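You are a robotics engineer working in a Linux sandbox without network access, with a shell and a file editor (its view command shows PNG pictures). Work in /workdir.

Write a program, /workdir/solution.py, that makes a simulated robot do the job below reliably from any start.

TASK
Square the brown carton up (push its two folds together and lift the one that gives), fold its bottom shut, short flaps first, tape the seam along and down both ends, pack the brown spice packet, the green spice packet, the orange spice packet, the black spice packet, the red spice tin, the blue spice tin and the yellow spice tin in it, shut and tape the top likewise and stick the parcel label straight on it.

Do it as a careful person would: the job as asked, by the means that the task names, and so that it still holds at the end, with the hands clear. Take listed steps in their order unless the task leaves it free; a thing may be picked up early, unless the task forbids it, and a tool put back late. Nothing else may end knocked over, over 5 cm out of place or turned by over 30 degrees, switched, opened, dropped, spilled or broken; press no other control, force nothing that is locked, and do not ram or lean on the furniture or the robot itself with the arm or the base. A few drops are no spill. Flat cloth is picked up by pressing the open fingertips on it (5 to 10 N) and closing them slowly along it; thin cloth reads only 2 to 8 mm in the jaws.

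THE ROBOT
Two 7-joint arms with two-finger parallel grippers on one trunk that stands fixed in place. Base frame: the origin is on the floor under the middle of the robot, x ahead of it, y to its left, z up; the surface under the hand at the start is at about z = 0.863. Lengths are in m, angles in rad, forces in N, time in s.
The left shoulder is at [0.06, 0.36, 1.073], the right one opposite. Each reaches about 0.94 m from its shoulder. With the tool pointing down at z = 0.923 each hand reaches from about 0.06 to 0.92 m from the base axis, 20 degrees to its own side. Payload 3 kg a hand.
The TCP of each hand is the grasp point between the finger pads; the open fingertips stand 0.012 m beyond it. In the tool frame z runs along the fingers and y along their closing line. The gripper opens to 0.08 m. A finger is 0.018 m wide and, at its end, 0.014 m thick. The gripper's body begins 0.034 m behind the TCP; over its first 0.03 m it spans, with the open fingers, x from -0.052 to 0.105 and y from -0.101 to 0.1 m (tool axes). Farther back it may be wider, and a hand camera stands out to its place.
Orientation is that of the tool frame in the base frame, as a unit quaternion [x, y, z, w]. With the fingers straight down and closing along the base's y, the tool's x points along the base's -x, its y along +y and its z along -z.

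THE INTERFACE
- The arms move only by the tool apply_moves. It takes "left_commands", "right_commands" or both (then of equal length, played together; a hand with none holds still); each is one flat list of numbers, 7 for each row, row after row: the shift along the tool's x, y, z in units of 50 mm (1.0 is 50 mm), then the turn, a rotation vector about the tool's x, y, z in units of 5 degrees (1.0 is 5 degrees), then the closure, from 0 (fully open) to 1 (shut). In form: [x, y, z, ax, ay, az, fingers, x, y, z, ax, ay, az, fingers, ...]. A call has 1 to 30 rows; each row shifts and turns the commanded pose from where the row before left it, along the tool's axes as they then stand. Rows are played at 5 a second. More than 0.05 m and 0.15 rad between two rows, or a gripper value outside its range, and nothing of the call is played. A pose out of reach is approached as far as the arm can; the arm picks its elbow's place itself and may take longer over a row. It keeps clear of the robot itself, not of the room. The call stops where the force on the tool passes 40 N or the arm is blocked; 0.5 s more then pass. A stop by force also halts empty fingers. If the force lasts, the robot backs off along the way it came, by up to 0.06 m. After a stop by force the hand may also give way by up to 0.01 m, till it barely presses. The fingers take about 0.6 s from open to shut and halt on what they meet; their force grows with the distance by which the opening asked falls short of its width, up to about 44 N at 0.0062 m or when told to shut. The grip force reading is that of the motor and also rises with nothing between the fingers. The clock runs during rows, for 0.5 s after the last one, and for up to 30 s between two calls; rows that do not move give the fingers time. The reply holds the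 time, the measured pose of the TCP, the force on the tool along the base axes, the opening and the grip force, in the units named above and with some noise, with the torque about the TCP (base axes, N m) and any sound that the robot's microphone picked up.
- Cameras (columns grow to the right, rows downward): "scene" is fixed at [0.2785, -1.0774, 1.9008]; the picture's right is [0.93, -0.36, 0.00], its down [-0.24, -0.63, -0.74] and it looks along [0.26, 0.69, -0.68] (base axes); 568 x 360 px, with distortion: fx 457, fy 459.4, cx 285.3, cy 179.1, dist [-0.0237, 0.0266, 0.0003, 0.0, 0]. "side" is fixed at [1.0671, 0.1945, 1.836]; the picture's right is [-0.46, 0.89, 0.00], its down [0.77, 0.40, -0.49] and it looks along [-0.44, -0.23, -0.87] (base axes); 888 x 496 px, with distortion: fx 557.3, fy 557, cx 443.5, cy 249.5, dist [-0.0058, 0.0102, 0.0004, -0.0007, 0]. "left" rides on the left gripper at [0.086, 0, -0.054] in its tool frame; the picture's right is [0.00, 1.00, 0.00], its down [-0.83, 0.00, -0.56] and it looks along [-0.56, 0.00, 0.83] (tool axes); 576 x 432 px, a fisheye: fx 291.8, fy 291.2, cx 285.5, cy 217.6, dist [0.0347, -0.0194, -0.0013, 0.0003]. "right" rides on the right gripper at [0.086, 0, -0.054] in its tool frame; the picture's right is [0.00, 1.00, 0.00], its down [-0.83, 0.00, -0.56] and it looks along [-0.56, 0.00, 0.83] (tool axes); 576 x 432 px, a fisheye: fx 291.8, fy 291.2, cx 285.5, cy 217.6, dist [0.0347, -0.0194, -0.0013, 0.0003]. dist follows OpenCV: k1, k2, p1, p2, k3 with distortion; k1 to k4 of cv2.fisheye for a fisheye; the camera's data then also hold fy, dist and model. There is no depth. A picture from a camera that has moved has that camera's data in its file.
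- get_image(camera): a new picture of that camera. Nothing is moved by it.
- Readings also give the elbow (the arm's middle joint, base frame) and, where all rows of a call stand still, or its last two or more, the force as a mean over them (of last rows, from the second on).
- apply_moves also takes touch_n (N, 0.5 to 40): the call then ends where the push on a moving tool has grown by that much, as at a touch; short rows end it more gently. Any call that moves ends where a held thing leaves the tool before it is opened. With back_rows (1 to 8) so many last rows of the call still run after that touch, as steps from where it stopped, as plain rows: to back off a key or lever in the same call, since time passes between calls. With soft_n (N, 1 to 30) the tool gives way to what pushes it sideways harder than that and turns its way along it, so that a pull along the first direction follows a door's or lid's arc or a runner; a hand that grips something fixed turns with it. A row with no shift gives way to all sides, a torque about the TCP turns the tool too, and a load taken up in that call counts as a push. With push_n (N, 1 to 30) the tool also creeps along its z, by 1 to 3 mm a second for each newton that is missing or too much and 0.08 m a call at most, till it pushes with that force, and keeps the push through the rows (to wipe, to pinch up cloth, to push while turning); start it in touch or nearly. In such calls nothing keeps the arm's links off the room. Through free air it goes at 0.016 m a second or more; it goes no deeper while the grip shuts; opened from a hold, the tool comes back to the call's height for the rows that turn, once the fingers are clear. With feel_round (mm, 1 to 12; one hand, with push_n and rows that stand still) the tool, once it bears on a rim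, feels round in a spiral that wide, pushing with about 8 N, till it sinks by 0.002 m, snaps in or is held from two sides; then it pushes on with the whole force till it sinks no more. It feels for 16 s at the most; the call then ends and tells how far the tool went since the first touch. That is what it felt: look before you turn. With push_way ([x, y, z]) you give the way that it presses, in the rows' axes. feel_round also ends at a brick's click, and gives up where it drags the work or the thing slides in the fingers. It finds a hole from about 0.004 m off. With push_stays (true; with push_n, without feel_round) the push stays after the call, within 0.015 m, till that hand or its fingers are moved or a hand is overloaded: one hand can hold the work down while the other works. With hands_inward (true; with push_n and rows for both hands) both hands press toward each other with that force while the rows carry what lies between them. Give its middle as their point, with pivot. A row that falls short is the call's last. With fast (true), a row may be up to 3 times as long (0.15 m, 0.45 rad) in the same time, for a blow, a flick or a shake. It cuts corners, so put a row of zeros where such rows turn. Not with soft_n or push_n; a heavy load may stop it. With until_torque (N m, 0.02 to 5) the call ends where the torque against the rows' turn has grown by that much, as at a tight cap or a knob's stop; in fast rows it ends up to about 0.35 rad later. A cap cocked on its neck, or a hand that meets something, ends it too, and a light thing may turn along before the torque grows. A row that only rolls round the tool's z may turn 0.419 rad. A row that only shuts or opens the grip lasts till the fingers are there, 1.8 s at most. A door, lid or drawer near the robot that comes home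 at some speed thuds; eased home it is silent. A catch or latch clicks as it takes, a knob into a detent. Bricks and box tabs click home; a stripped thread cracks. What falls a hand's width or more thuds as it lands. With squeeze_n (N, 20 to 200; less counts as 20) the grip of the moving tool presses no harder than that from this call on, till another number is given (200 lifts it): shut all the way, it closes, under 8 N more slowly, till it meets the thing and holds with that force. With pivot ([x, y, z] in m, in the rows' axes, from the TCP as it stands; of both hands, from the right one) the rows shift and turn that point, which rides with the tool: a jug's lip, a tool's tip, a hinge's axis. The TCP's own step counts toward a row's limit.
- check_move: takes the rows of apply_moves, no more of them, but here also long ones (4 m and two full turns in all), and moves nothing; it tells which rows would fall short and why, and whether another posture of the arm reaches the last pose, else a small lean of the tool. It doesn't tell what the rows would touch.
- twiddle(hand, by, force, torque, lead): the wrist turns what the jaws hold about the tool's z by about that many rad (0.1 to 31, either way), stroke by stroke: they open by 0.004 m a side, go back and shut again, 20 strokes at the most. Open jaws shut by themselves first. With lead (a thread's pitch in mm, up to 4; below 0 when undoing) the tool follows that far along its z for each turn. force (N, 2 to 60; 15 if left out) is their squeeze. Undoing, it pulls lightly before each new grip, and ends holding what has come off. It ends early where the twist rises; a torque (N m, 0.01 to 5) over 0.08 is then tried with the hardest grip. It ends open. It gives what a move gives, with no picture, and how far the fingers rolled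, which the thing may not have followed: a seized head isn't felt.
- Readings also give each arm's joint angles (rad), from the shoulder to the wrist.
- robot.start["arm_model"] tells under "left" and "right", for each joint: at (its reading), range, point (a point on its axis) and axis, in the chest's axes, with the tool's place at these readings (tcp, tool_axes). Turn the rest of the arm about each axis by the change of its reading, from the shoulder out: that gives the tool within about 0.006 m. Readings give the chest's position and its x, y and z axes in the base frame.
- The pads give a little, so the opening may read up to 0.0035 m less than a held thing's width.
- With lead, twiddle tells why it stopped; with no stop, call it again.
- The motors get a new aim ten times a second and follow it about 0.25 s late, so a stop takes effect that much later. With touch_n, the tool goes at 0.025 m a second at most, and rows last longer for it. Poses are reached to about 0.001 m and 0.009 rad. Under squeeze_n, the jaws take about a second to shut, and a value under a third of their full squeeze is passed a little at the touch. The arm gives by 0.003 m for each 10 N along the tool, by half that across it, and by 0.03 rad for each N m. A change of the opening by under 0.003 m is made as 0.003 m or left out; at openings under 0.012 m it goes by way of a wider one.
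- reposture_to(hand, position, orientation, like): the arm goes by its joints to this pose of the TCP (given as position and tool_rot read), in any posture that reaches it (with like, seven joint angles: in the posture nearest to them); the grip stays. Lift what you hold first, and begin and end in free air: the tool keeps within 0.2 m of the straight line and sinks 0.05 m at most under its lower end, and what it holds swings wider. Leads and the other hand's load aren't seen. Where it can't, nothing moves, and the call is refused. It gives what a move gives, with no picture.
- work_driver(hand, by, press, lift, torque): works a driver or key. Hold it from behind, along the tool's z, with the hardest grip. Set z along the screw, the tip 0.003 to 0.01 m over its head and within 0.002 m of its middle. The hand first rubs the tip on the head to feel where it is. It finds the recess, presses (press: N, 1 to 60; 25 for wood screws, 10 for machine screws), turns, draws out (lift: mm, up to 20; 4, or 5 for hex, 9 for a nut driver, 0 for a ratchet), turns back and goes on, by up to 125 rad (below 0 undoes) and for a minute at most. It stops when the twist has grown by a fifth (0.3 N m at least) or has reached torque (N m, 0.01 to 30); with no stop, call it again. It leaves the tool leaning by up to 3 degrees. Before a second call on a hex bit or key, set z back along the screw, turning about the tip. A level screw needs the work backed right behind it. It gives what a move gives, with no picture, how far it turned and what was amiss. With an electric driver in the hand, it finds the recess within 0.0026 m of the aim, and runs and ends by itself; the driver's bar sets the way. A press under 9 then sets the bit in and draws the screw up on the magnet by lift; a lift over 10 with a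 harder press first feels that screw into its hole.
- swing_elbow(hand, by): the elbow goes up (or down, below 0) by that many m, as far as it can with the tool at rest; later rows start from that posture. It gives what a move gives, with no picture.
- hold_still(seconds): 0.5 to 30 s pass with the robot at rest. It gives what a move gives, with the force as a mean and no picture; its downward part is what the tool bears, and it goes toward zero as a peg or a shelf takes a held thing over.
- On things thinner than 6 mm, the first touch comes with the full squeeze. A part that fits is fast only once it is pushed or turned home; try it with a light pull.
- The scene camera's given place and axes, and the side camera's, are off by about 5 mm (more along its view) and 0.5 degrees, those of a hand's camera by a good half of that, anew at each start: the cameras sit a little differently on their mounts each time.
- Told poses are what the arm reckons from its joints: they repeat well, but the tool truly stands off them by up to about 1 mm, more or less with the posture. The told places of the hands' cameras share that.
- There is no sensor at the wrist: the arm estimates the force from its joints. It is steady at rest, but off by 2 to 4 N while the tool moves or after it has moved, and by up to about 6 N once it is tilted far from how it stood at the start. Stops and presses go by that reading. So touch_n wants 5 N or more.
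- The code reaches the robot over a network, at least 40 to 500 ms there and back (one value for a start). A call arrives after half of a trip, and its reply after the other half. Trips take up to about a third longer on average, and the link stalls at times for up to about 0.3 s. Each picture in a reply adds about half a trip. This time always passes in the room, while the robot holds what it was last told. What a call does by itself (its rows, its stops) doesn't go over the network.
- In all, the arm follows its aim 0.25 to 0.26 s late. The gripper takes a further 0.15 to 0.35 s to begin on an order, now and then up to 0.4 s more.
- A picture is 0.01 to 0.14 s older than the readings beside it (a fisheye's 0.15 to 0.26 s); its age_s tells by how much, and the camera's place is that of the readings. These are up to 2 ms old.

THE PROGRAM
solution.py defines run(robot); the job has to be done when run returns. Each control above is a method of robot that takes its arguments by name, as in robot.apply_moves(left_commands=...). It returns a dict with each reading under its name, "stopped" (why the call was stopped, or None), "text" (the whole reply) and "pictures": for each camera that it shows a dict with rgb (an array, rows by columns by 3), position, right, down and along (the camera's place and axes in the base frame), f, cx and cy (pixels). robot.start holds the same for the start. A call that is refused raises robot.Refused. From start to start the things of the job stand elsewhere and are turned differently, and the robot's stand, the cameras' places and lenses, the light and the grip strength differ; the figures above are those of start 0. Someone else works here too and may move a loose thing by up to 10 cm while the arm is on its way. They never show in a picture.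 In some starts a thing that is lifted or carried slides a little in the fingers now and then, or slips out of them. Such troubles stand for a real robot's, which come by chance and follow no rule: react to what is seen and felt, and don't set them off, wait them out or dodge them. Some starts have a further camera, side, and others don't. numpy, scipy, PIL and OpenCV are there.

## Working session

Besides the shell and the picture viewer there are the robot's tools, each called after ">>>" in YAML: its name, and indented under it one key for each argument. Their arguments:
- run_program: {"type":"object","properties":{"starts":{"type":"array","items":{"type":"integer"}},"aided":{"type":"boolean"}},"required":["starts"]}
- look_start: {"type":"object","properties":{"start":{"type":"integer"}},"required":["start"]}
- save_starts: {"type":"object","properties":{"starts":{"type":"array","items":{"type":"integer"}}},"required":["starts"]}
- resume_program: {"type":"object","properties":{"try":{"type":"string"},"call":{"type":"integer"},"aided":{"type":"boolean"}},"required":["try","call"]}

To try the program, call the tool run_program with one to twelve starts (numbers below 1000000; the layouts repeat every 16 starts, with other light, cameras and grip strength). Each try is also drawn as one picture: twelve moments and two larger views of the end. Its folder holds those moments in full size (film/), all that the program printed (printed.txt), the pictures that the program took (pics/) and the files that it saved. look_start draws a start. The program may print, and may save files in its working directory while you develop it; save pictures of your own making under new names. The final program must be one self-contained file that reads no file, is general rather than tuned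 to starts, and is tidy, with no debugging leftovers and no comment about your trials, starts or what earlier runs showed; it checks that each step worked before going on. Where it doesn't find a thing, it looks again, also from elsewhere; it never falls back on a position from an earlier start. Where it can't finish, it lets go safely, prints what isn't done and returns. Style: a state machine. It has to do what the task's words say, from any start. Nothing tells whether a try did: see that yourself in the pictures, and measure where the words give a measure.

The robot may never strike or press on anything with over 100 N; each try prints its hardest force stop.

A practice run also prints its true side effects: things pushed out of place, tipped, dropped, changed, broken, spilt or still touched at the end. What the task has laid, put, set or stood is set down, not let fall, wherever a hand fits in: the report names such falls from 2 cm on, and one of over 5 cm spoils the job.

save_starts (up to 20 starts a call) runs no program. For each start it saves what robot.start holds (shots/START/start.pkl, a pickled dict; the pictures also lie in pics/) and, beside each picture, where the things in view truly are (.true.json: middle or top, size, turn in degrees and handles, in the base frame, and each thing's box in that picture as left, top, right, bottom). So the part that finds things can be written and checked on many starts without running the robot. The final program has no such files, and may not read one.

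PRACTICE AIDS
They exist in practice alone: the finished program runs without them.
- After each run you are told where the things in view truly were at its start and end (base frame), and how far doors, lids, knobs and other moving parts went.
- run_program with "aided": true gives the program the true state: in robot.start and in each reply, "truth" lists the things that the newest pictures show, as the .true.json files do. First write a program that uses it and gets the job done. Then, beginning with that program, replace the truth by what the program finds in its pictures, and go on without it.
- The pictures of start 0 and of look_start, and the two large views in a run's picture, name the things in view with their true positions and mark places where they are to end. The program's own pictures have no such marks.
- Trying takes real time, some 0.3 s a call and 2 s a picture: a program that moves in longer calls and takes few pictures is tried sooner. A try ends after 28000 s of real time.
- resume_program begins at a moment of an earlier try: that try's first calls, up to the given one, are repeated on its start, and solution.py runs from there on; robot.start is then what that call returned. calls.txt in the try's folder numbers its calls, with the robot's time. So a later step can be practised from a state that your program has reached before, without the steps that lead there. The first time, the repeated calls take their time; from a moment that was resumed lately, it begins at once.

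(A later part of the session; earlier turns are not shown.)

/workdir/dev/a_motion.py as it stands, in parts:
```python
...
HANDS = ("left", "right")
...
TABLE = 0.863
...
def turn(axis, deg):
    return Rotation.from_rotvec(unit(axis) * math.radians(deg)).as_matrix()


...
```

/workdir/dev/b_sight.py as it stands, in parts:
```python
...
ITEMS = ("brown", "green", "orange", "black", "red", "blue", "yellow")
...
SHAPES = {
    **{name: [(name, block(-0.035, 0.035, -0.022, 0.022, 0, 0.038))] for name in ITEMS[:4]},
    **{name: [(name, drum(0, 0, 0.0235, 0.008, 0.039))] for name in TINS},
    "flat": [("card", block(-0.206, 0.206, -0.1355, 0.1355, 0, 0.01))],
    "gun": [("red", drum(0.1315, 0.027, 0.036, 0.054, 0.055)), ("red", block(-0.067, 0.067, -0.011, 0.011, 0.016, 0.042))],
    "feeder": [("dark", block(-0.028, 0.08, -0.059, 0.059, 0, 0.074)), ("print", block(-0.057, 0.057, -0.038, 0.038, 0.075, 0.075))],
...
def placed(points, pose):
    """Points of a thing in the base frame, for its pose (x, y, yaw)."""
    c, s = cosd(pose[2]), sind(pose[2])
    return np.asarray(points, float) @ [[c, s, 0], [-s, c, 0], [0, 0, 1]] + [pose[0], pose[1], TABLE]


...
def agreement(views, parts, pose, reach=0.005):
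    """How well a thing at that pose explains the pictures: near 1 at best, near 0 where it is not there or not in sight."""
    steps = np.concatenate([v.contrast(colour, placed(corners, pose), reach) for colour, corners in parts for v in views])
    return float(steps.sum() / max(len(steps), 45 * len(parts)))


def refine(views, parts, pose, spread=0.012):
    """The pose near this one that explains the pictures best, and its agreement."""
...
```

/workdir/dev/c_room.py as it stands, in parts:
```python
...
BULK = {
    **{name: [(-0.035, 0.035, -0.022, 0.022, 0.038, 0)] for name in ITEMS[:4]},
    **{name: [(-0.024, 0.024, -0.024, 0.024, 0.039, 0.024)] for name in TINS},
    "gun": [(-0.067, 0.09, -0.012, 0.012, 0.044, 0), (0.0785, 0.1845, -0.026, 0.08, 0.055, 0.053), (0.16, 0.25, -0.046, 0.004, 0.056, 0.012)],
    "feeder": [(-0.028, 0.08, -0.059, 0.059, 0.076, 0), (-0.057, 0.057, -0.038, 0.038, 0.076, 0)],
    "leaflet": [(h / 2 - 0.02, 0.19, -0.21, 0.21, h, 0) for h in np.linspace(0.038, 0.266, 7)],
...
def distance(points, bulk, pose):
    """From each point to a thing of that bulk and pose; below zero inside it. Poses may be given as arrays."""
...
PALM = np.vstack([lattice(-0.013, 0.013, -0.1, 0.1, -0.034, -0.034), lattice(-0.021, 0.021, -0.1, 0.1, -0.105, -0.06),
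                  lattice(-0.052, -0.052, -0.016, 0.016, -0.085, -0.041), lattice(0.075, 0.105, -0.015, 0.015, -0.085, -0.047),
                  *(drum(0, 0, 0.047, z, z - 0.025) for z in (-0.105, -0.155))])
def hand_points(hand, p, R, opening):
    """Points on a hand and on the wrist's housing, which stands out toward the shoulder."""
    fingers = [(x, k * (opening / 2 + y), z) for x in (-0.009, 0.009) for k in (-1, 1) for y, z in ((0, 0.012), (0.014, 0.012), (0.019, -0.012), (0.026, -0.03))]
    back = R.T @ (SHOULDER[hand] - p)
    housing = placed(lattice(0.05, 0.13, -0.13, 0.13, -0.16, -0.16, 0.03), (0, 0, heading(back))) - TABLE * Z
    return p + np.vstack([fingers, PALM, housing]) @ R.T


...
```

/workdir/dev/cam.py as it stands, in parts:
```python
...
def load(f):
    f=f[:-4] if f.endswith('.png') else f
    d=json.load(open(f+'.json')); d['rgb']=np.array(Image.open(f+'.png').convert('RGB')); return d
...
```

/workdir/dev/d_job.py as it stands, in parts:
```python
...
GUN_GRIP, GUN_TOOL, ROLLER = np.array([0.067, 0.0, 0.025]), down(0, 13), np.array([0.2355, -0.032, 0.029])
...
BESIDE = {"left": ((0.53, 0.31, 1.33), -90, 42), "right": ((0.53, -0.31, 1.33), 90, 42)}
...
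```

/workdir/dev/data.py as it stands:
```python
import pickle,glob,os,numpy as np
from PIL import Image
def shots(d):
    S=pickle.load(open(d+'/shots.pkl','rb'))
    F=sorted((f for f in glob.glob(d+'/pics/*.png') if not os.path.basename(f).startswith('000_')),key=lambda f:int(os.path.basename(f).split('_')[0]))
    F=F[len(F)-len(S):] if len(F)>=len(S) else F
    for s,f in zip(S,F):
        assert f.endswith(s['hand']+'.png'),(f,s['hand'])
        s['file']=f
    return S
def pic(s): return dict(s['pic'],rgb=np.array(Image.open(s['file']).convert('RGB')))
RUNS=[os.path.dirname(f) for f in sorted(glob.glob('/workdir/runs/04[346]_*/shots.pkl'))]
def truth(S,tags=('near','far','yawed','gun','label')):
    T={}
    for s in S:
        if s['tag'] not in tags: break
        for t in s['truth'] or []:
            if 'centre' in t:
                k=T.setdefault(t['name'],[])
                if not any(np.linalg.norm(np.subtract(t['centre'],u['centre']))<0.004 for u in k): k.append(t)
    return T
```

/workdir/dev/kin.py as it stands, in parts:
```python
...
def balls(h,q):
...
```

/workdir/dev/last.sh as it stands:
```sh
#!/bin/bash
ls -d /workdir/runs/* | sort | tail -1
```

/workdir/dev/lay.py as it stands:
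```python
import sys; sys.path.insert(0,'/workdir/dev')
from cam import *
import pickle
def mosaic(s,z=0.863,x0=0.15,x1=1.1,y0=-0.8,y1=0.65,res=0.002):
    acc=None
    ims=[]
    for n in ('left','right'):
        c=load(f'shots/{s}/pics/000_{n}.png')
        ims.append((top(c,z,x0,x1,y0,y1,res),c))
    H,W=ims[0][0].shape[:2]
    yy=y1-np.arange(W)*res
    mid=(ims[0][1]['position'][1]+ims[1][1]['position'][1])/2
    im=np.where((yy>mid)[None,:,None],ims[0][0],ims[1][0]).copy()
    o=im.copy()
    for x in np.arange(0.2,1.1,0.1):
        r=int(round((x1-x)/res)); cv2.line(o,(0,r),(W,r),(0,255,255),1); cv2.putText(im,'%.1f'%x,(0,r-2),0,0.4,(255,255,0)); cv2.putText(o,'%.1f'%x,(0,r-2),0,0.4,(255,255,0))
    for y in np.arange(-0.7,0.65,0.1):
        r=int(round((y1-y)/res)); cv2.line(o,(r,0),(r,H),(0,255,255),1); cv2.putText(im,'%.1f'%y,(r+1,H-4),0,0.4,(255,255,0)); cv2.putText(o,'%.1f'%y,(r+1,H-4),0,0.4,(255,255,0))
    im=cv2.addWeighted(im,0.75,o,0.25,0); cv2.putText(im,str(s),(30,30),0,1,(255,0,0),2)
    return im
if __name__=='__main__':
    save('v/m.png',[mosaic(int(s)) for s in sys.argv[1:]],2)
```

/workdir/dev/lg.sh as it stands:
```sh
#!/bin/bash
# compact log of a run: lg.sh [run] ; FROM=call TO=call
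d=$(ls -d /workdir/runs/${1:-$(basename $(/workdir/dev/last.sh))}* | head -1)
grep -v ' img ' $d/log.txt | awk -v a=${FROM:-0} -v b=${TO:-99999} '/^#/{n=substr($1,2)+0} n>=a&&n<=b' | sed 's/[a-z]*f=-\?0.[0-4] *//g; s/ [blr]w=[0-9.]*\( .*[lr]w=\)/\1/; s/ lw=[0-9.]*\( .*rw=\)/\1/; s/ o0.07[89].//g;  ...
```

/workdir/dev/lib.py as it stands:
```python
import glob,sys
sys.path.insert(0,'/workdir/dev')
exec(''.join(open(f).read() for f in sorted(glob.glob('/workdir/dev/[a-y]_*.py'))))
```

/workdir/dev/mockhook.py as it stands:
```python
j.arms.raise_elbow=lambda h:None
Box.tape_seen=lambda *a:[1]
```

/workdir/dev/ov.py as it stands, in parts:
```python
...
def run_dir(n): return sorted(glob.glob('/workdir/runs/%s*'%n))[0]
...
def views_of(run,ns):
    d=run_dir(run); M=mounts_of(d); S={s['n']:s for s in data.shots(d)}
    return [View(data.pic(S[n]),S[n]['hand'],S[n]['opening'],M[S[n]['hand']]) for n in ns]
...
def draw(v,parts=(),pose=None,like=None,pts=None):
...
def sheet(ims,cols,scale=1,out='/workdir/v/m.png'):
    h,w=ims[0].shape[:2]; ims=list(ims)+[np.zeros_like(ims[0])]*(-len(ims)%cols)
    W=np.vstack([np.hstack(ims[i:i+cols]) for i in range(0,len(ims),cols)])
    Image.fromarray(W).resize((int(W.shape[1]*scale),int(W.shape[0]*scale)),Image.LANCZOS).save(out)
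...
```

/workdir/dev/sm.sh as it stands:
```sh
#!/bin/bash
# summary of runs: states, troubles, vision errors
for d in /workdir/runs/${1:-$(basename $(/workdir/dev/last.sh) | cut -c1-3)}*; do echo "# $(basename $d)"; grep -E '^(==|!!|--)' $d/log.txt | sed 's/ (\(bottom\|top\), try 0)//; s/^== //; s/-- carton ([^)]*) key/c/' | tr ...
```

```bash
cd /workdir; dev/sm.sh; FROM=345 W=220 dev/lg.sh
```

```text
# 065_start18
fold @285;c 0 err(0,-2,-0.2);c 0 err(-1,-1,1.2);tape @310;c 60 err(0,1,0.6);c 90 err(-1,-1,0.5);-- tape 18 19 25 24 25 24 26 27 29 30 30 30 30 32 32 33;label @350;!! label: a pose was out of reach;end @363;

label: a pose was out of reach
#345  t947 R(0.6230,-0.4351,0.8908) F(0.7,-1.4,-1.0) o0.0221 C(0.534,-0.067,0.915) y175 t90 bbf=90.0 btf=90.3 fbf=90.0 ftf=90.2 ltf=90.0 rtf=90.0 rw=89.1  
#346  t951 R(0.6230,-0.4357,1.1885) F(0.8,-0.3,-1.2) o0.0399 C(0.534,-0.067,0.915) y175 t90 bbf=90.0 btf=90.3 fbf=90.0 ftf=90.2 ltf=90.0 rtf=90.0 rw=89.1  
#347  t956 L(0.3826,0.1492,1.0981) F(1.3,-0.3,0.7) R(0.6999,-0.1102,1.1036) F(0.2,-1.0,0.5) C(0.534,-0.067,0.915) y175 t90 bbf=90.0 btf=90.3 fbf=90.0 ftf=90.2 ltf=90.0 rtf=90.0 rw=89.1  
#350 swing_elbow t959 L(0.3828,0.1493,1.0980) F(-0.1,0.8,1.1) C(0.534,-0.067,0.915) y175 t90 bbf=90.0 btf=90.3 ftf=90.2 ltf=90.0 rtf=90.0 rw=89.1  left hand out of reach, approached as far as the arm can: row 1
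-- carton (0.540,0.018,175.528) key 90 err(-1,-1,0.5)
-- tape 18 19 25 24 25 24 26 27 29 30 30 30 30 32 32 33
== label (top, try 0) @350
#351  t966 R(0.6551,-0.5919,1.1009) F(-0.7,-1.9,-0.9) o0.0389 C(0.534,-0.067,0.915) y175 t90 bbf=90.0 btf=90.3 ftf=90.2 ltf=90.0 rtf=90.0 rw=89.1  
#352  t970 R(0.6551,-0.5915,0.9465) F(1.2,-0.5,-1.2) o0.0389 C(0.534,-0.067,0.915) y175 t90 bbf=90.0 btf=90.3 ftf=90.2 ltf=90.0 rtf=90.0 rw=89.1  
#353  t971 R(0.6552,-0.5928,0.9464) F(-0.6,-0.8,-1.3) o0.0389 C(0.534,-0.067,0.915) y175 t90 bbf=90.0 btf=90.3 ftf=90.2 ltf=90.0 rtf=90.0 rw=89.1  
#354  t973 R(0.6952,-0.5925,0.9466) F(-1.1,-0.7,-2.4) o0.0389 C(0.534,-0.067,0.915) y175 t90 bbf=90.0 btf=90.3 ftf=90.2 ltf=90.0 rtf=90.0 rw=89.1  
#355  t975 R(0.6948,-0.5923,0.9651) F(-2.1,1.4,2.7) o0.0007 C(0.534,-0.067,0.915) y175 t90 bbf=90.0 btf=90.3 ftf=90.2 ltf=90.0 rtf=90.0 rw=89.1  
#356  t981 R(0.6947,-0.5917,1.1484) F(0.4,-0.3,-3.1) o0.0007 C(0.534,-0.067,0.915) y175 t90 bbf=90.0 btf=90.3 ftf=90.2 ltf=90.0 rtf=90.0 rw=89.1  
#357  t986 R(0.5208,-0.0206,1.1278) F(-0.5,-2.1,-1.0) o0.0007 C(0.534,-0.067,0.915) y175 t90 bbf=90.0 btf=90.3 cd=0.0 ftf=90.2 ltf=90.0 rtf=90.0 rw=89.1  
#358  t988 R(0.5213,-0.0206,1.1268) F(-0.5,-0.7,-0.9) o0.0007 C(0.534,-0.067,0.915) y175 t90 bbf=90.0 btf=90.3 cd=0.0 ftf=90.2 ltf=90.0 rtf=90.0 rw=89.1  
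#359  t994 R(0.4906,-0.0183,1.0021) F(1.8,0.1,-0.1) o0.0007 C(0.534,-0.067,0.915) y175 t90 bbf=90.0 btf=90.3 cd=0.0 ftf=90.2 ltf=90.0 rtf=90.0 rw=89.1  
#360  t996 R(0.4905,-0.0182,1.0023) F(0.0,0.8,0.3) o0.0139 C(0.534,-0.067,0.915) y175 t90 bbf=90.0 btf=90.3 cd=0.0 ftf=90.2 ltf=90.0 rtf=90.0 rw=89.1  
#361  t1000 R(0.4327,-0.0137,1.0473) F(0.7,-1.0,-1.5) o0.0139 C(0.532,-0.068,0.915) y175 t90 bbf=90.0 btf=90.2 cd=0.0 ftf=90.2 ltf=90.0 rtf=90.0 rw=89.1  
#362  t1002 L(0.4139,0.1621,1.1417) F(1.8,-1.0,1.5) R(0.4496,-0.0472,1.0927) F(-0.5,-0.9,-1.6) o0.0277 C(0.532,-0.068,0.915) y175 t90 bbf=90.0 btf=90.2 cd=0.0 ftf=90.2 ltf=90.0 rtf=90.0 rw=89.1  right hand out of reach, 
!! label: a pose was out of reach
== end @363
```

View /workdir/runs/065_start18/film.png

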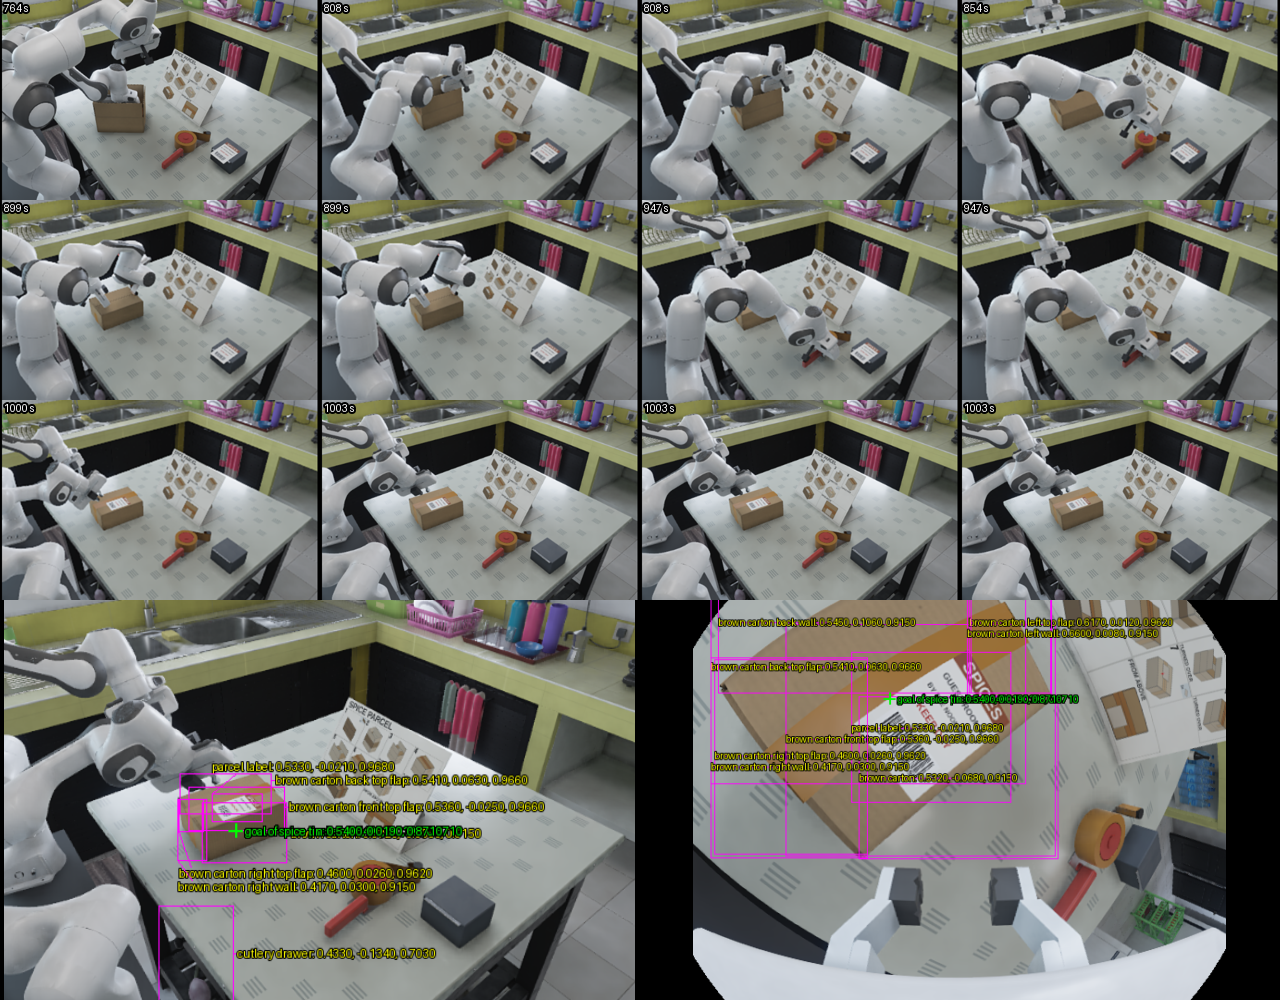

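```bash
cd /workdir
cat dev/kin.py | sed -n 25,53p; time python3 dev/mock.py 0 1 2 3 4 5 6 7 8 9 10 11 12 13 14 15 noik 2>&1 | tr '\n' ';' | sed 's/;\([0-9]\)/\n\1/g; s/  */ /g'
```

```text
            if pull and k<10:
                u=(q-mid)/half; d+=(np.eye(7)-Ji@J)@(-pull*u**7)
            m=np.abs(d).max(); q=np.clip(q+d*min(1,0.4/max(m,1e-9)),s.rg[:,0],s.rg[:,1])
        return q,np.linalg.norm(e)<1e-3
    def margin(s,q): return np.minimum(q-s.rg[:,0],s.rg[:,1]-q).min()
    def sols(s,p,R,n=40,seed=0):
        g=np.random.default_rng(seed); o=[]
        for _ in range(n):
            q,ok=s.ik(p,R,g.uniform(s.rg[:,0],s.rg[:,1]),pull=0.3)
            if ok: o.append(q)
        return sorted(o,key=lambda q:-s.margin(q))
    def show(s,q):
        c,C,P,A=s.fk(q); return 'q=%s m=%.2f elb=%s wr=%s'%(np.round(q,2).tolist(),s.margin(q),np.round(P[3],2).tolist(),np.round(P[4],2).tolist())
ARM={h:Arm(h) for h in('left','right')}
def follow(h,poses,q,pull=0.2):
    a=ARM[h]; o=[]
    for p,R in poses:
        q,ok=a.ik(np.array(p,float),R,q,pull=pull); o.append((q,ok))
    return o
def balls(h,q):
    "spheres (centre, radius) covering the arm"
    c,C,P,A=ARM[h].fk(q); o=[]
    def seg(p,q,r,n): o.extend((p+(q-p)*t,r) for t in np.linspace(0,1,n))
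    seg(P[1]-[0,0,0.25],P[1],0.07,3); seg(P[1],P[2],0.065,5); seg(P[2],P[3],0.065,2)
    f=P[4]-A[4]*np.dot(P[4]-P[3],A[4]); seg(P[3],f,0.062,2); seg(f,P[4],0.058,7)
    w=c-0.207*C[:,2]; seg(P[4],w,0.058,2); seg(w-0.04*C[:,2],c-0.12*C[:,2],0.047,4)
    seg(c+C@[0,-0.075,-0.068],c+C@[0,0.075,-0.068],0.033,5); o.append((c+C@[0.09,0,-0.066],0.026)); o.append((c+C@[-0.04,0,-0.063],0.024)); o.append((c+C@[0,0,-0.01],0.02))
    return np.array([x[0] for x in o]),np.array([x[1] for x in o])
def gap(a,b): return (np.linalg.norm(a[0][:,None]-b[0][None],axis=2)-a[1][:,None]-b[1][None]).min()
0 t=811 calls 279 pics 65; tape right feeder (-0.021, 69); flip left red (0.001, 107)
1 t=889 calls 302 pics 69; flip left orange (-0.004, 125)
2 t=803 calls 273 pics 63; flip left green (-0.016, 100)
3 t=848 calls 290 pics 67; flip left orange (0.0, 114)
4 t=838 calls 288 pics 67; flip left green (-0.005, 113); flip left yellow (-0.013, 114)
5 t=783 calls 267 pics 61; flip left red (-0.011, 92)
6 t=833 calls 284 pics 65
7 t=842 calls 288 pics 67; flip left red (-0.015, 114)
8 t=865 calls 292 pics 67; tape right feeder (0.004, 78); flip left brown (-0.005, 114)
9 t=879 calls 300 pics 69; flip left yellow (0.001, 126); flip right gun (-0.003, 126)
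10 t=823 calls 280 pics 65; flip left brown (0.002, 106); flip left blue (-0.002, 107)
11 t=818 calls 280 pics 65; flip left blue (-0.013, 108)
12 t=799 calls 274 pics 63
13 t=851 calls 290 pics 67; flip left yellow (-0.01, 117)
14 t=829 calls 282 pics 65; tape right feeder (-0.019, 70)
15 t=842 calls 290 pics 67; flip left black (-0.007, 115);
real	1m24.333s
user	1m24.339s
sys	0m0.076s
```

```bash
cd /workdir; cat > v/t7.py <<'E'
exec(open('/workdir/dev/lib.py').read())
import kin,json
rows=[json.loads(l) for l in open('/workdir/runs/063_start18/readings.txt')]
for r in rows:
    if r['tag']=='flip':
        o='%d'%r['n']
        for h in HANDS:
            c,rad=kin.balls(h,np.array(r[h+'_joint angles'])); i=np.argmin(c[:,2]-rad); 
            p=np.array(r[h+'_position']); R=Rotation.from_quat(r[h+'_tool_rot']).as_matrix()
            P=p+PALM@R.T
            o+=' | %s ball%d low %.3f at %s palm %.3f'%(h,i,(c[:,2]-rad)[i]-TABLE,np.round(c[i,:2],2),P[:,2].min()-TABLE)
        print(o)
import pickle
L=pickle.load(open('/workdir/v/layouts.pkl','rb'))
for k in (0,14,8):
    at=L[k][0]; print(k,np.round(at['gun'],3),np.round(at['feeder'],3),np.round(at['flat'],3))
    for ex in (0.067,0.052,0.03,0.0,-0.03):
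        for z in (0.025,0.035,0.045):
            pts=hand_points('right',placed((ex,0,z),at['gun']),turn(Z,at['gun'][2])@GUN_TOOL,0.04)
            print('  %.3f/%.3f: %.3f'%(ex,z,distance(pts,BULK['feeder'],at['feeder']).min()),end='')
        print()
E
python3 v/t7.py; python3 dev/lay.py 0 14
```

```text
138 | left ball0 low -0.110 at [0.06 0.36] palm 0.316 | right ball0 low -0.110 at [ 0.06 -0.36] palm 0.316
139 | left ball0 low -0.110 at [0.06 0.36] palm 0.056 | right ball0 low -0.110 at [ 0.06 -0.36] palm 0.056
140 | left ball0 low -0.110 at [0.06 0.36] palm 0.055 | right ball0 low -0.110 at [ 0.06 -0.36] palm 0.056
141 | left ball0 low -0.110 at [0.06 0.36] palm 0.056 | right ball0 low -0.110 at [ 0.06 -0.36] palm 0.055
142 | left ball0 low -0.110 at [0.06 0.36] palm 0.084 | right ball0 low -0.110 at [ 0.06 -0.36] palm 0.084
143 | left ball0 low -0.110 at [0.06 0.36] palm 0.135 | right ball0 low -0.110 at [ 0.06 -0.36] palm 0.135
144 | left ball0 low -0.110 at [0.06 0.36] palm 0.138 | right ball0 low -0.110 at [ 0.06 -0.36] palm 0.137
145 | left ball0 low -0.110 at [0.06 0.36] palm 0.060 | right ball0 low -0.110 at [ 0.06 -0.36] palm 0.059
146 | left ball0 low -0.110 at [0.06 0.36] palm 0.050 | right ball0 low -0.110 at [ 0.06 -0.36] palm 0.049
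147 | left ball0 low -0.110 at [0.06 0.36] palm 0.282 | right ball0 low -0.110 at [ 0.06 -0.36] palm 0.282
0 [ 0.643 -0.42   5.194] [ 0.667 -0.545 11.474] [  0.634  -0.116 -94.476]
  0.067/0.025: -0.021  0.067/0.035: -0.011  0.067/0.045: -0.001
  0.052/0.025: -0.021  0.052/0.035: -0.011  0.052/0.045: -0.001
  0.030/0.025: -0.021  0.030/0.035: -0.011  0.030/0.045: -0.001
  0.000/0.025: -0.015  0.000/0.035: -0.008  0.000/0.045: -0.001
  -0.030/0.025: -0.007  -0.030/0.035: -0.006  -0.030/0.045: 0.002
14 [ 0.684 -0.473 -3.489] [ 0.678 -0.615 -0.083] [  0.654  -0.145 -79.307]
  0.067/0.025: -0.019  0.067/0.035: -0.011  0.067/0.045: -0.001
  0.052/0.025: -0.018  0.052/0.035: -0.011  0.052/0.045: -0.001
  0.030/0.025: -0.018  0.030/0.035: -0.011  0.030/0.045: -0.001
  0.000/0.025: -0.016  0.000/0.035: -0.008  0.000/0.045: -0.001
  -0.030/0.025: -0.003  -0.030/0.035: -0.003  -0.030/0.045: 0.005
8 [ 0.571 -0.434  6.078] [ 0.692 -0.571  3.412] [  0.67   -0.091 -52.826]
  0.067/0.025: 0.009  0.067/0.035: 0.009  0.067/0.045: 0.009
  0.052/0.025: 0.009  0.052/0.035: 0.009  0.052/0.045: 0.009
  0.030/0.025: 0.017  0.030/0.035: 0.019  0.030/0.045: 0.019
  0.000/0.025: 0.045  0.000/0.035: 0.045  0.000/0.045: 0.045
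  -0.030/0.025: 0.075  -0.030/0.035: 0.075  -0.030/0.045: 0.075
```

View /workdir/v/m.png

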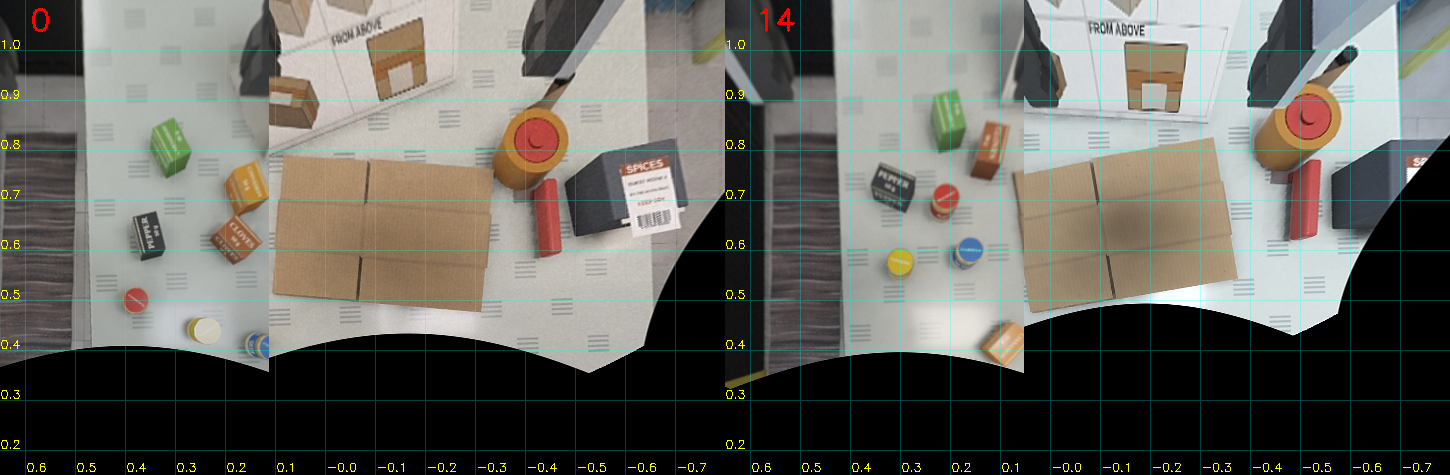

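```bash
cd /workdir; cat > v/t7.py <<'E'
exec(open('/workdir/dev/ov.py').read())
import kin,json
rows=[json.loads(l) for l in open('/workdir/runs/063_start18/readings.txt')]
for r in rows:
    if r['tag']=='flip' and r['n'] in (140,142,145,146):
        o='%d'%r['n']
        for h in HANDS:
            c,rad=kin.balls(h,np.array(r[h+'_joint angles'])); c,rad=c[3:-8],rad[3:-8]; i=np.argmin(c[:,2]-rad); 
            o+=' | %s ball%d low %.3f at %s'%(h,i,(c[:,2]-rad)[i]-TABLE,np.round(c[i,:2],2))
        print(o)
d=run_dir('063'); S=[s for s in data.shots(d) if s['hand']=='left' and s['tag']=='pack']
ims=[]
for k,s in enumerate(S):
    v,=views_of('063',[s['n']]); name=ITEMS[k//2]
    T=[t for t in s['truth'] if 'spice' in t['name']]
    tcp=v.eye  # nearest item
    t=min(T,key=lambda t:np.linalg.norm(np.array(t['centre'][:2])-(v.eye+0.12*v.axes[2])[:2]))
    true=np.array([*t['centre'][:2],t['yaw']]); o=''
    for dx in ((0,0,0),(0.006,0,0),(0,-0.006,0),(0.02,0.0,0),(0,0.06,0)):
        pose,sc=refine([v],SHAPES[name],true+dx); o+=' %s %.2f/%.2f'%(np.round((pose-true)*[1e3,1e3,1]).astype(int),sc,agreement([v],SHAPES[name],true+dx))
    print(s['n'],name,o)
    if k%2: ims.append(draw(v,SHAPES[name],true))
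sheet(ims,4,0.6)
E
python3 v/t7.py
```

```text
140 | left ball21 low 0.136 at [0.58 0.23] | right ball21 low 0.136 at [ 0.5 -0.2]
142 | left ball17 low 0.132 at [0.59 0.32] | right ball17 low 0.132 at [ 0.49 -0.29]
145 | left ball21 low 0.088 at [0.58 0.23] | right ball21 low 0.087 at [ 0.5  -0.19]
146 | left ball21 low 0.079 at [0.58 0.23] | right ball21 low 0.078 at [ 0.5  -0.19]
166 brown  [2 0 0] 0.66/0.49 [2 0 0] 0.66/0.21 [2 0 0] 0.65/0.18 [30  4  0] 0.14/0.06 [  4  64 -19] 0.12/-0.01
169 brown  [ 1  0 -1] 0.56/0.45 [3 0 3] 0.53/0.24 [ 1  0 -1] 0.56/0.15 [ 7  1 11] 0.41/0.08 [ 0 64  1] 0.06/0.04
185 green  [1 0 0] 0.75/0.66 [1 0 0] 0.75/0.20 [1 0 0] 0.75/0.36 [1 0 0] 0.75/0.12 [-2 54  7] 0.14/0.10
188 green  [ 1  0 -1] 0.64/0.55 [ 1  0 -1] 0.64/0.31 [1 0 0] 0.64/0.13 [1 0 0] 0.64/0.16 [ 13  69 -12] 0.06/0.00
203 orange  [0 1 0] 0.76/0.67 [0 1 0] 0.76/0.46 [0 1 0] 0.76/0.30 [0 1 0] 0.76/0.31 [ 0 67  0] 0.00/0.00
206 orange  [ 1  1 -1] 0.58/0.49 [0 2 2] 0.58/0.14 [ 1  1 -2] 0.59/0.27 [0 2 1] 0.58/0.01 [ 0 67  0] 0.00/0.00
221 black  [-1 -1  0] 0.73/0.72 [-1 -1  0] 0.73/0.24 [-1 -1  0] 0.73/0.20 [-1 -1  0] 0.73/0.02 [  9  85 -24] 0.33/0.01
224 black  [0 1 3] 0.42/0.40 [-1  1  3] 0.42/0.05 [ 1 -1 -2] 0.41/0.15 [-1  1  2] 0.42/-0.04 [-61  94  66] 0.36/0.05
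236 red  [0 2 4] 0.55/0.52 [ 0  1 24] 0.55/0.30 [0 2 4] 0.55/0.14 [ 0  2 24] 0.55/0.04 [  1 102 -49] 0.00/-0.01
239 red  [ 1  0 -9] 0.45/0.44 [ 1  0 12] 0.45/0.18 [ 0  0 -1] 0.44/0.10 [ 1  0 49] 0.45/0.01 [  4  88 -59] 0.00/-0.06
254 blue  [0 1 0] 0.59/0.57 [ 0  1 -3] 0.59/0.23 [ 0  1 -3] 0.59/0.20 [ 0  1 70] 0.59/0.05 [-16  68  41] 0.01/0.00
257 blue  [ 0 -1  7] 0.47/0.40 [ 0 -2  3] 0.47/0.12 [ 0 -2  5] 0.47/0.06 [ 0 -2 34] 0.48/0.04 [  61  104 -213] 0.01/-0.05
272 yellow  [ 0  1 -3] 0.82/0.79 [ 0  1 16] 0.82/0.27 [ 0  1 -3] 0.82/0.22 [ 0  1 36] 0.82/0.04 [ 0 67  0] 0.00/0.00
275 yellow  [ 1 -1  8] 0.64/0.56 [ 1 -1 19] 0.65/0.29 [ 1 -1 42] 0.66/0.24 [ 1 -1 22] 0.66/0.04 [ 33  78 -25] 0.00/-0.00
```

View /workdir/v/m.png

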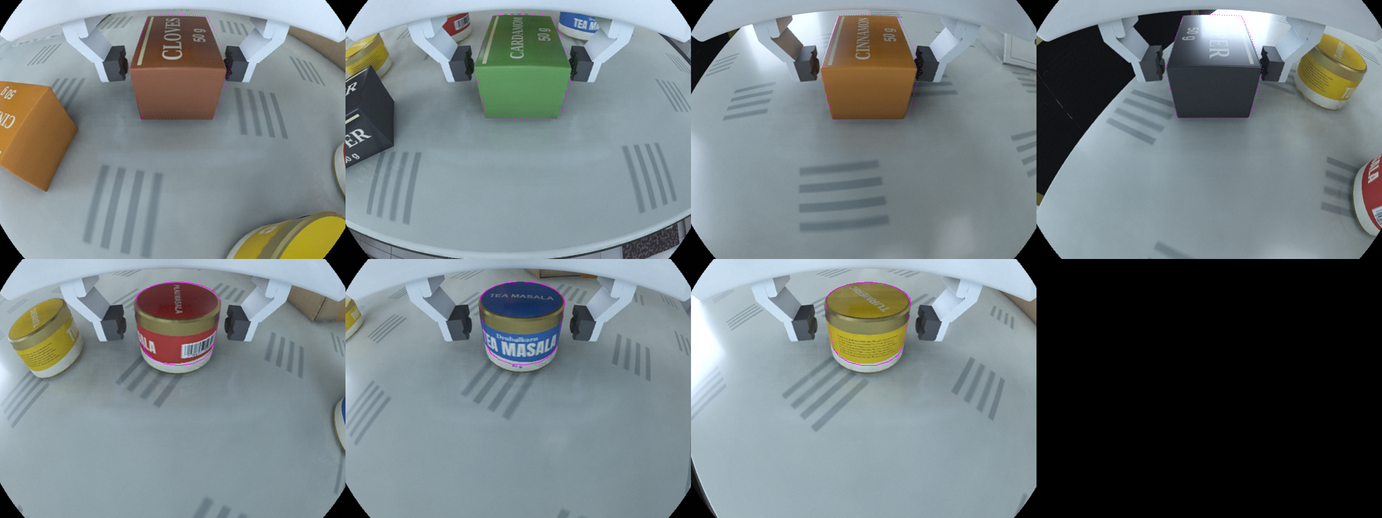

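```bash
cd /workdir; FROM=138 TO=160 SED='s/ [a-z]*f=[-0-9.]*//g; s/ [a-z]w=[0-9.]*//g' W=170 dev/lg.sh 063; grep -n "turn_box\|find_box" dev/d_job.py | wc -l; cp dev/d_job.py dev/old_d_job_065.txt
```

```text
#138  t382 L(0.5676,0.1834,1.1449) F(0.2,-0.1,2.3) R(0.5106,-0.1464,1.1455) F(0.1,0.1,-0.9) C(0.523,-0.067,0.999) y-10 t90  
#139  t386 L(0.5586,0.1355,0.9783) F(1.7,0.8,2.0) R(0.5196,-0.0972,0.9787) F(-1.1,-3.1,2.0) C(0.523,-0.067,0.999) y-10 t90  
#140  t387 L(0.5596,0.1353,0.9776) F(1.1,0.4,1.5) R(0.5190,-0.0993,0.9779) F(-0.7,-1.6,2.2) C(0.523,-0.067,0.999) y-10 t90  
#141  t389 L(0.5573,0.1200,0.9780) F(1.2,8.8,3.4) R(0.5227,-0.0845,0.9776) F(-2.3,-9.4,0.8) C(0.523,-0.068,0.999) y-10 t90  
#142  t392 L(0.5577,0.1171,1.0524) F(2.3,9.6,1.1) R(0.5234,-0.0816,1.0520) F(-2.0,-9.1,-0.7) C(0.524,-0.068,1.039) y-10 t90  
#143  t399 L(0.5573,0.1170,1.0520) F(1.4,10.0,2.4) R(0.5234,-0.0818,1.0522) F(-2.6,-10.1,-0.1) C(0.524,-0.068,1.065) y170 t90  
#144  t401 L(0.5572,0.1171,1.0526) F(3.6,9.4,2.1) R(0.5234,-0.0817,1.0522) F(-2.8,-10.0,-0.4) C(0.528,-0.068,1.064) y170 t90  
#145  t404 L(0.5578,0.1195,0.9572) F(1.3,7.6,2.6) R(0.5221,-0.0836,0.9566) F(-1.5,-9.5,1.7) C(0.528,-0.068,0.915) y170 t90  
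#146  t405 L(0.5570,0.1196,0.9472) F(1.9,7.8,3.0) R(0.5223,-0.0838,0.9468) F(-1.4,-8.7,1.7) C(0.528,-0.068,0.915) y170 t90  
#147  t410 L(0.5682,0.2077,1.1537) F(1.1,0.2,0.5) R(0.5037,-0.1711,1.1539) F(-0.6,0.2,-1.8) C(0.528,-0.068,0.915) y170 t90  
== present (top, try 0) @147
#148  t416 L(0.5307,0.2093,1.3124) F(1.9,-0.3,1.5) R(0.5304,-0.2112,1.3127) F(0.2,-0.9,-0.3) C(0.528,-0.068,0.915) y170 t90  
-- carton (0.543,0.016,170.438) key 0 err(15,84,0.4)
#151  t423 L(0.4273,0.0418,1.0911) F(-0.5,0.4,2.5) o0.0709 R(0.6628,-0.0051,1.0838) F(-0.1,0.5,0.3) o0.0709 C(0.528,-0.068,0.915) y170 t90  left hand out of reach, approa
#152  t426 L(0.4274,0.0423,1.0409) F(-0.7,-1.0,4.0) o0.0709 R(0.6633,-0.0044,1.0321) F(0.0,-0.2,0.6) o0.0709 C(0.528,-0.068,0.915) y170 t90  
#153  t429 L(0.4269,0.0422,1.0411) F(-3.6,-1.2,4.3) o0.0033 R(0.6637,-0.0044,1.0323) F(1.7,-0.7,0.5) o0.0033 C(0.530,-0.068,0.915) y170 t90  
#154  t433 L(0.4270,0.0283,1.0412) F(-0.5,-1.1,4.0) o0.0033 R(0.6172,-0.1242,1.0325) F(1.1,0.5,2.4) o0.0033 C(0.469,-0.118,0.915) y142 t90  
#155  t436 L(0.4276,0.0292,1.0915) F(-0.6,-1.3,1.1) R(0.6175,-0.1244,1.0823) F(-0.3,-0.2,-1.6) C(0.469,-0.118,0.915) y142 t90  
#156  t439 L(0.5340,0.2200,1.3185) F(1.6,-0.6,3.1) R(0.5302,-0.2108,1.3127) F(-0.9,-1.0,0.1) C(0.469,-0.118,0.915) y142 t90 
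-- carton (0.522,-0.050,142.234) key 0 err(-1,-0,0.2)
#159  t444 L(0.4698,0.2485,1.2600) F(-0.9,-0.9,2.9) C(0.469,-0.118,0.915) y142 t90  
9
```

```bash
cd /workdir; grep '^#151 ' runs/063_start18/log.txt | cut -c150-600; python3 - <<'E'
import json
for l in open('/workdir/runs/063_start18/readings.txt'):
    r=json.loads(l)
    if r['n'] in (147,148,151,152,154): print(r['n'],r['left_joint angles'],r['left_elbow'],r['right_joint angles'],r['right_elbow'])
E
```

```text
f=1.4 lbf=89.9 ltf=0.0 lw=89.1 rtf=1.2 rw=89.1  left hand out of reach, approached as far as the arm can: row 16 (row 16: the arm would meet the other arm; short by 0.012 m and 0.017 rad)
147 [-0.045, -0.279, 0.237, 2.264, 0.546, 0.866, 1.239] [0.0509, 0.3399, 1.399] [0.258, -0.48, 0.112, 2.496, 0.293, 0.665, 1.862] [-0.013, -0.37, 1.391]
148 [0.246, -0.229, -0.077, 1.754, 0.36, 1.55, -1.389] [0.0699, 0.3639, 1.3989] [0.862, -0.291, -0.583, 1.768, 0.209, 1.506, -1.283] [0.078, -0.4082, 1.395]
151 [0.981, -0.209, -0.257, 2.244, -0.045, 1.094, -0.984] [0.0839, 0.3611, 1.3988] [0.637, 0.487, -0.138, 1.36, 0.068, 1.3, -0.908] [0.2441, -0.239, 1.314]
152 [0.972, -0.155, -0.257, 2.325, -0.031, 0.963, -0.995] [0.0942, 0.3469, 1.398] [0.632, 0.511, -0.129, 1.452, 0.072, 1.183, -0.913] [0.249, -0.2351, 1.3079]
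154 [1.004, -0.131, -0.267, 2.299, -0.026, 0.963, -1.459] [0.0991, 0.3399, 1.3971] [0.609, 0.208, -0.222, 1.909, 0.052, 1.026, -0.562] [0.188, -0.2929, 1.3661]
```

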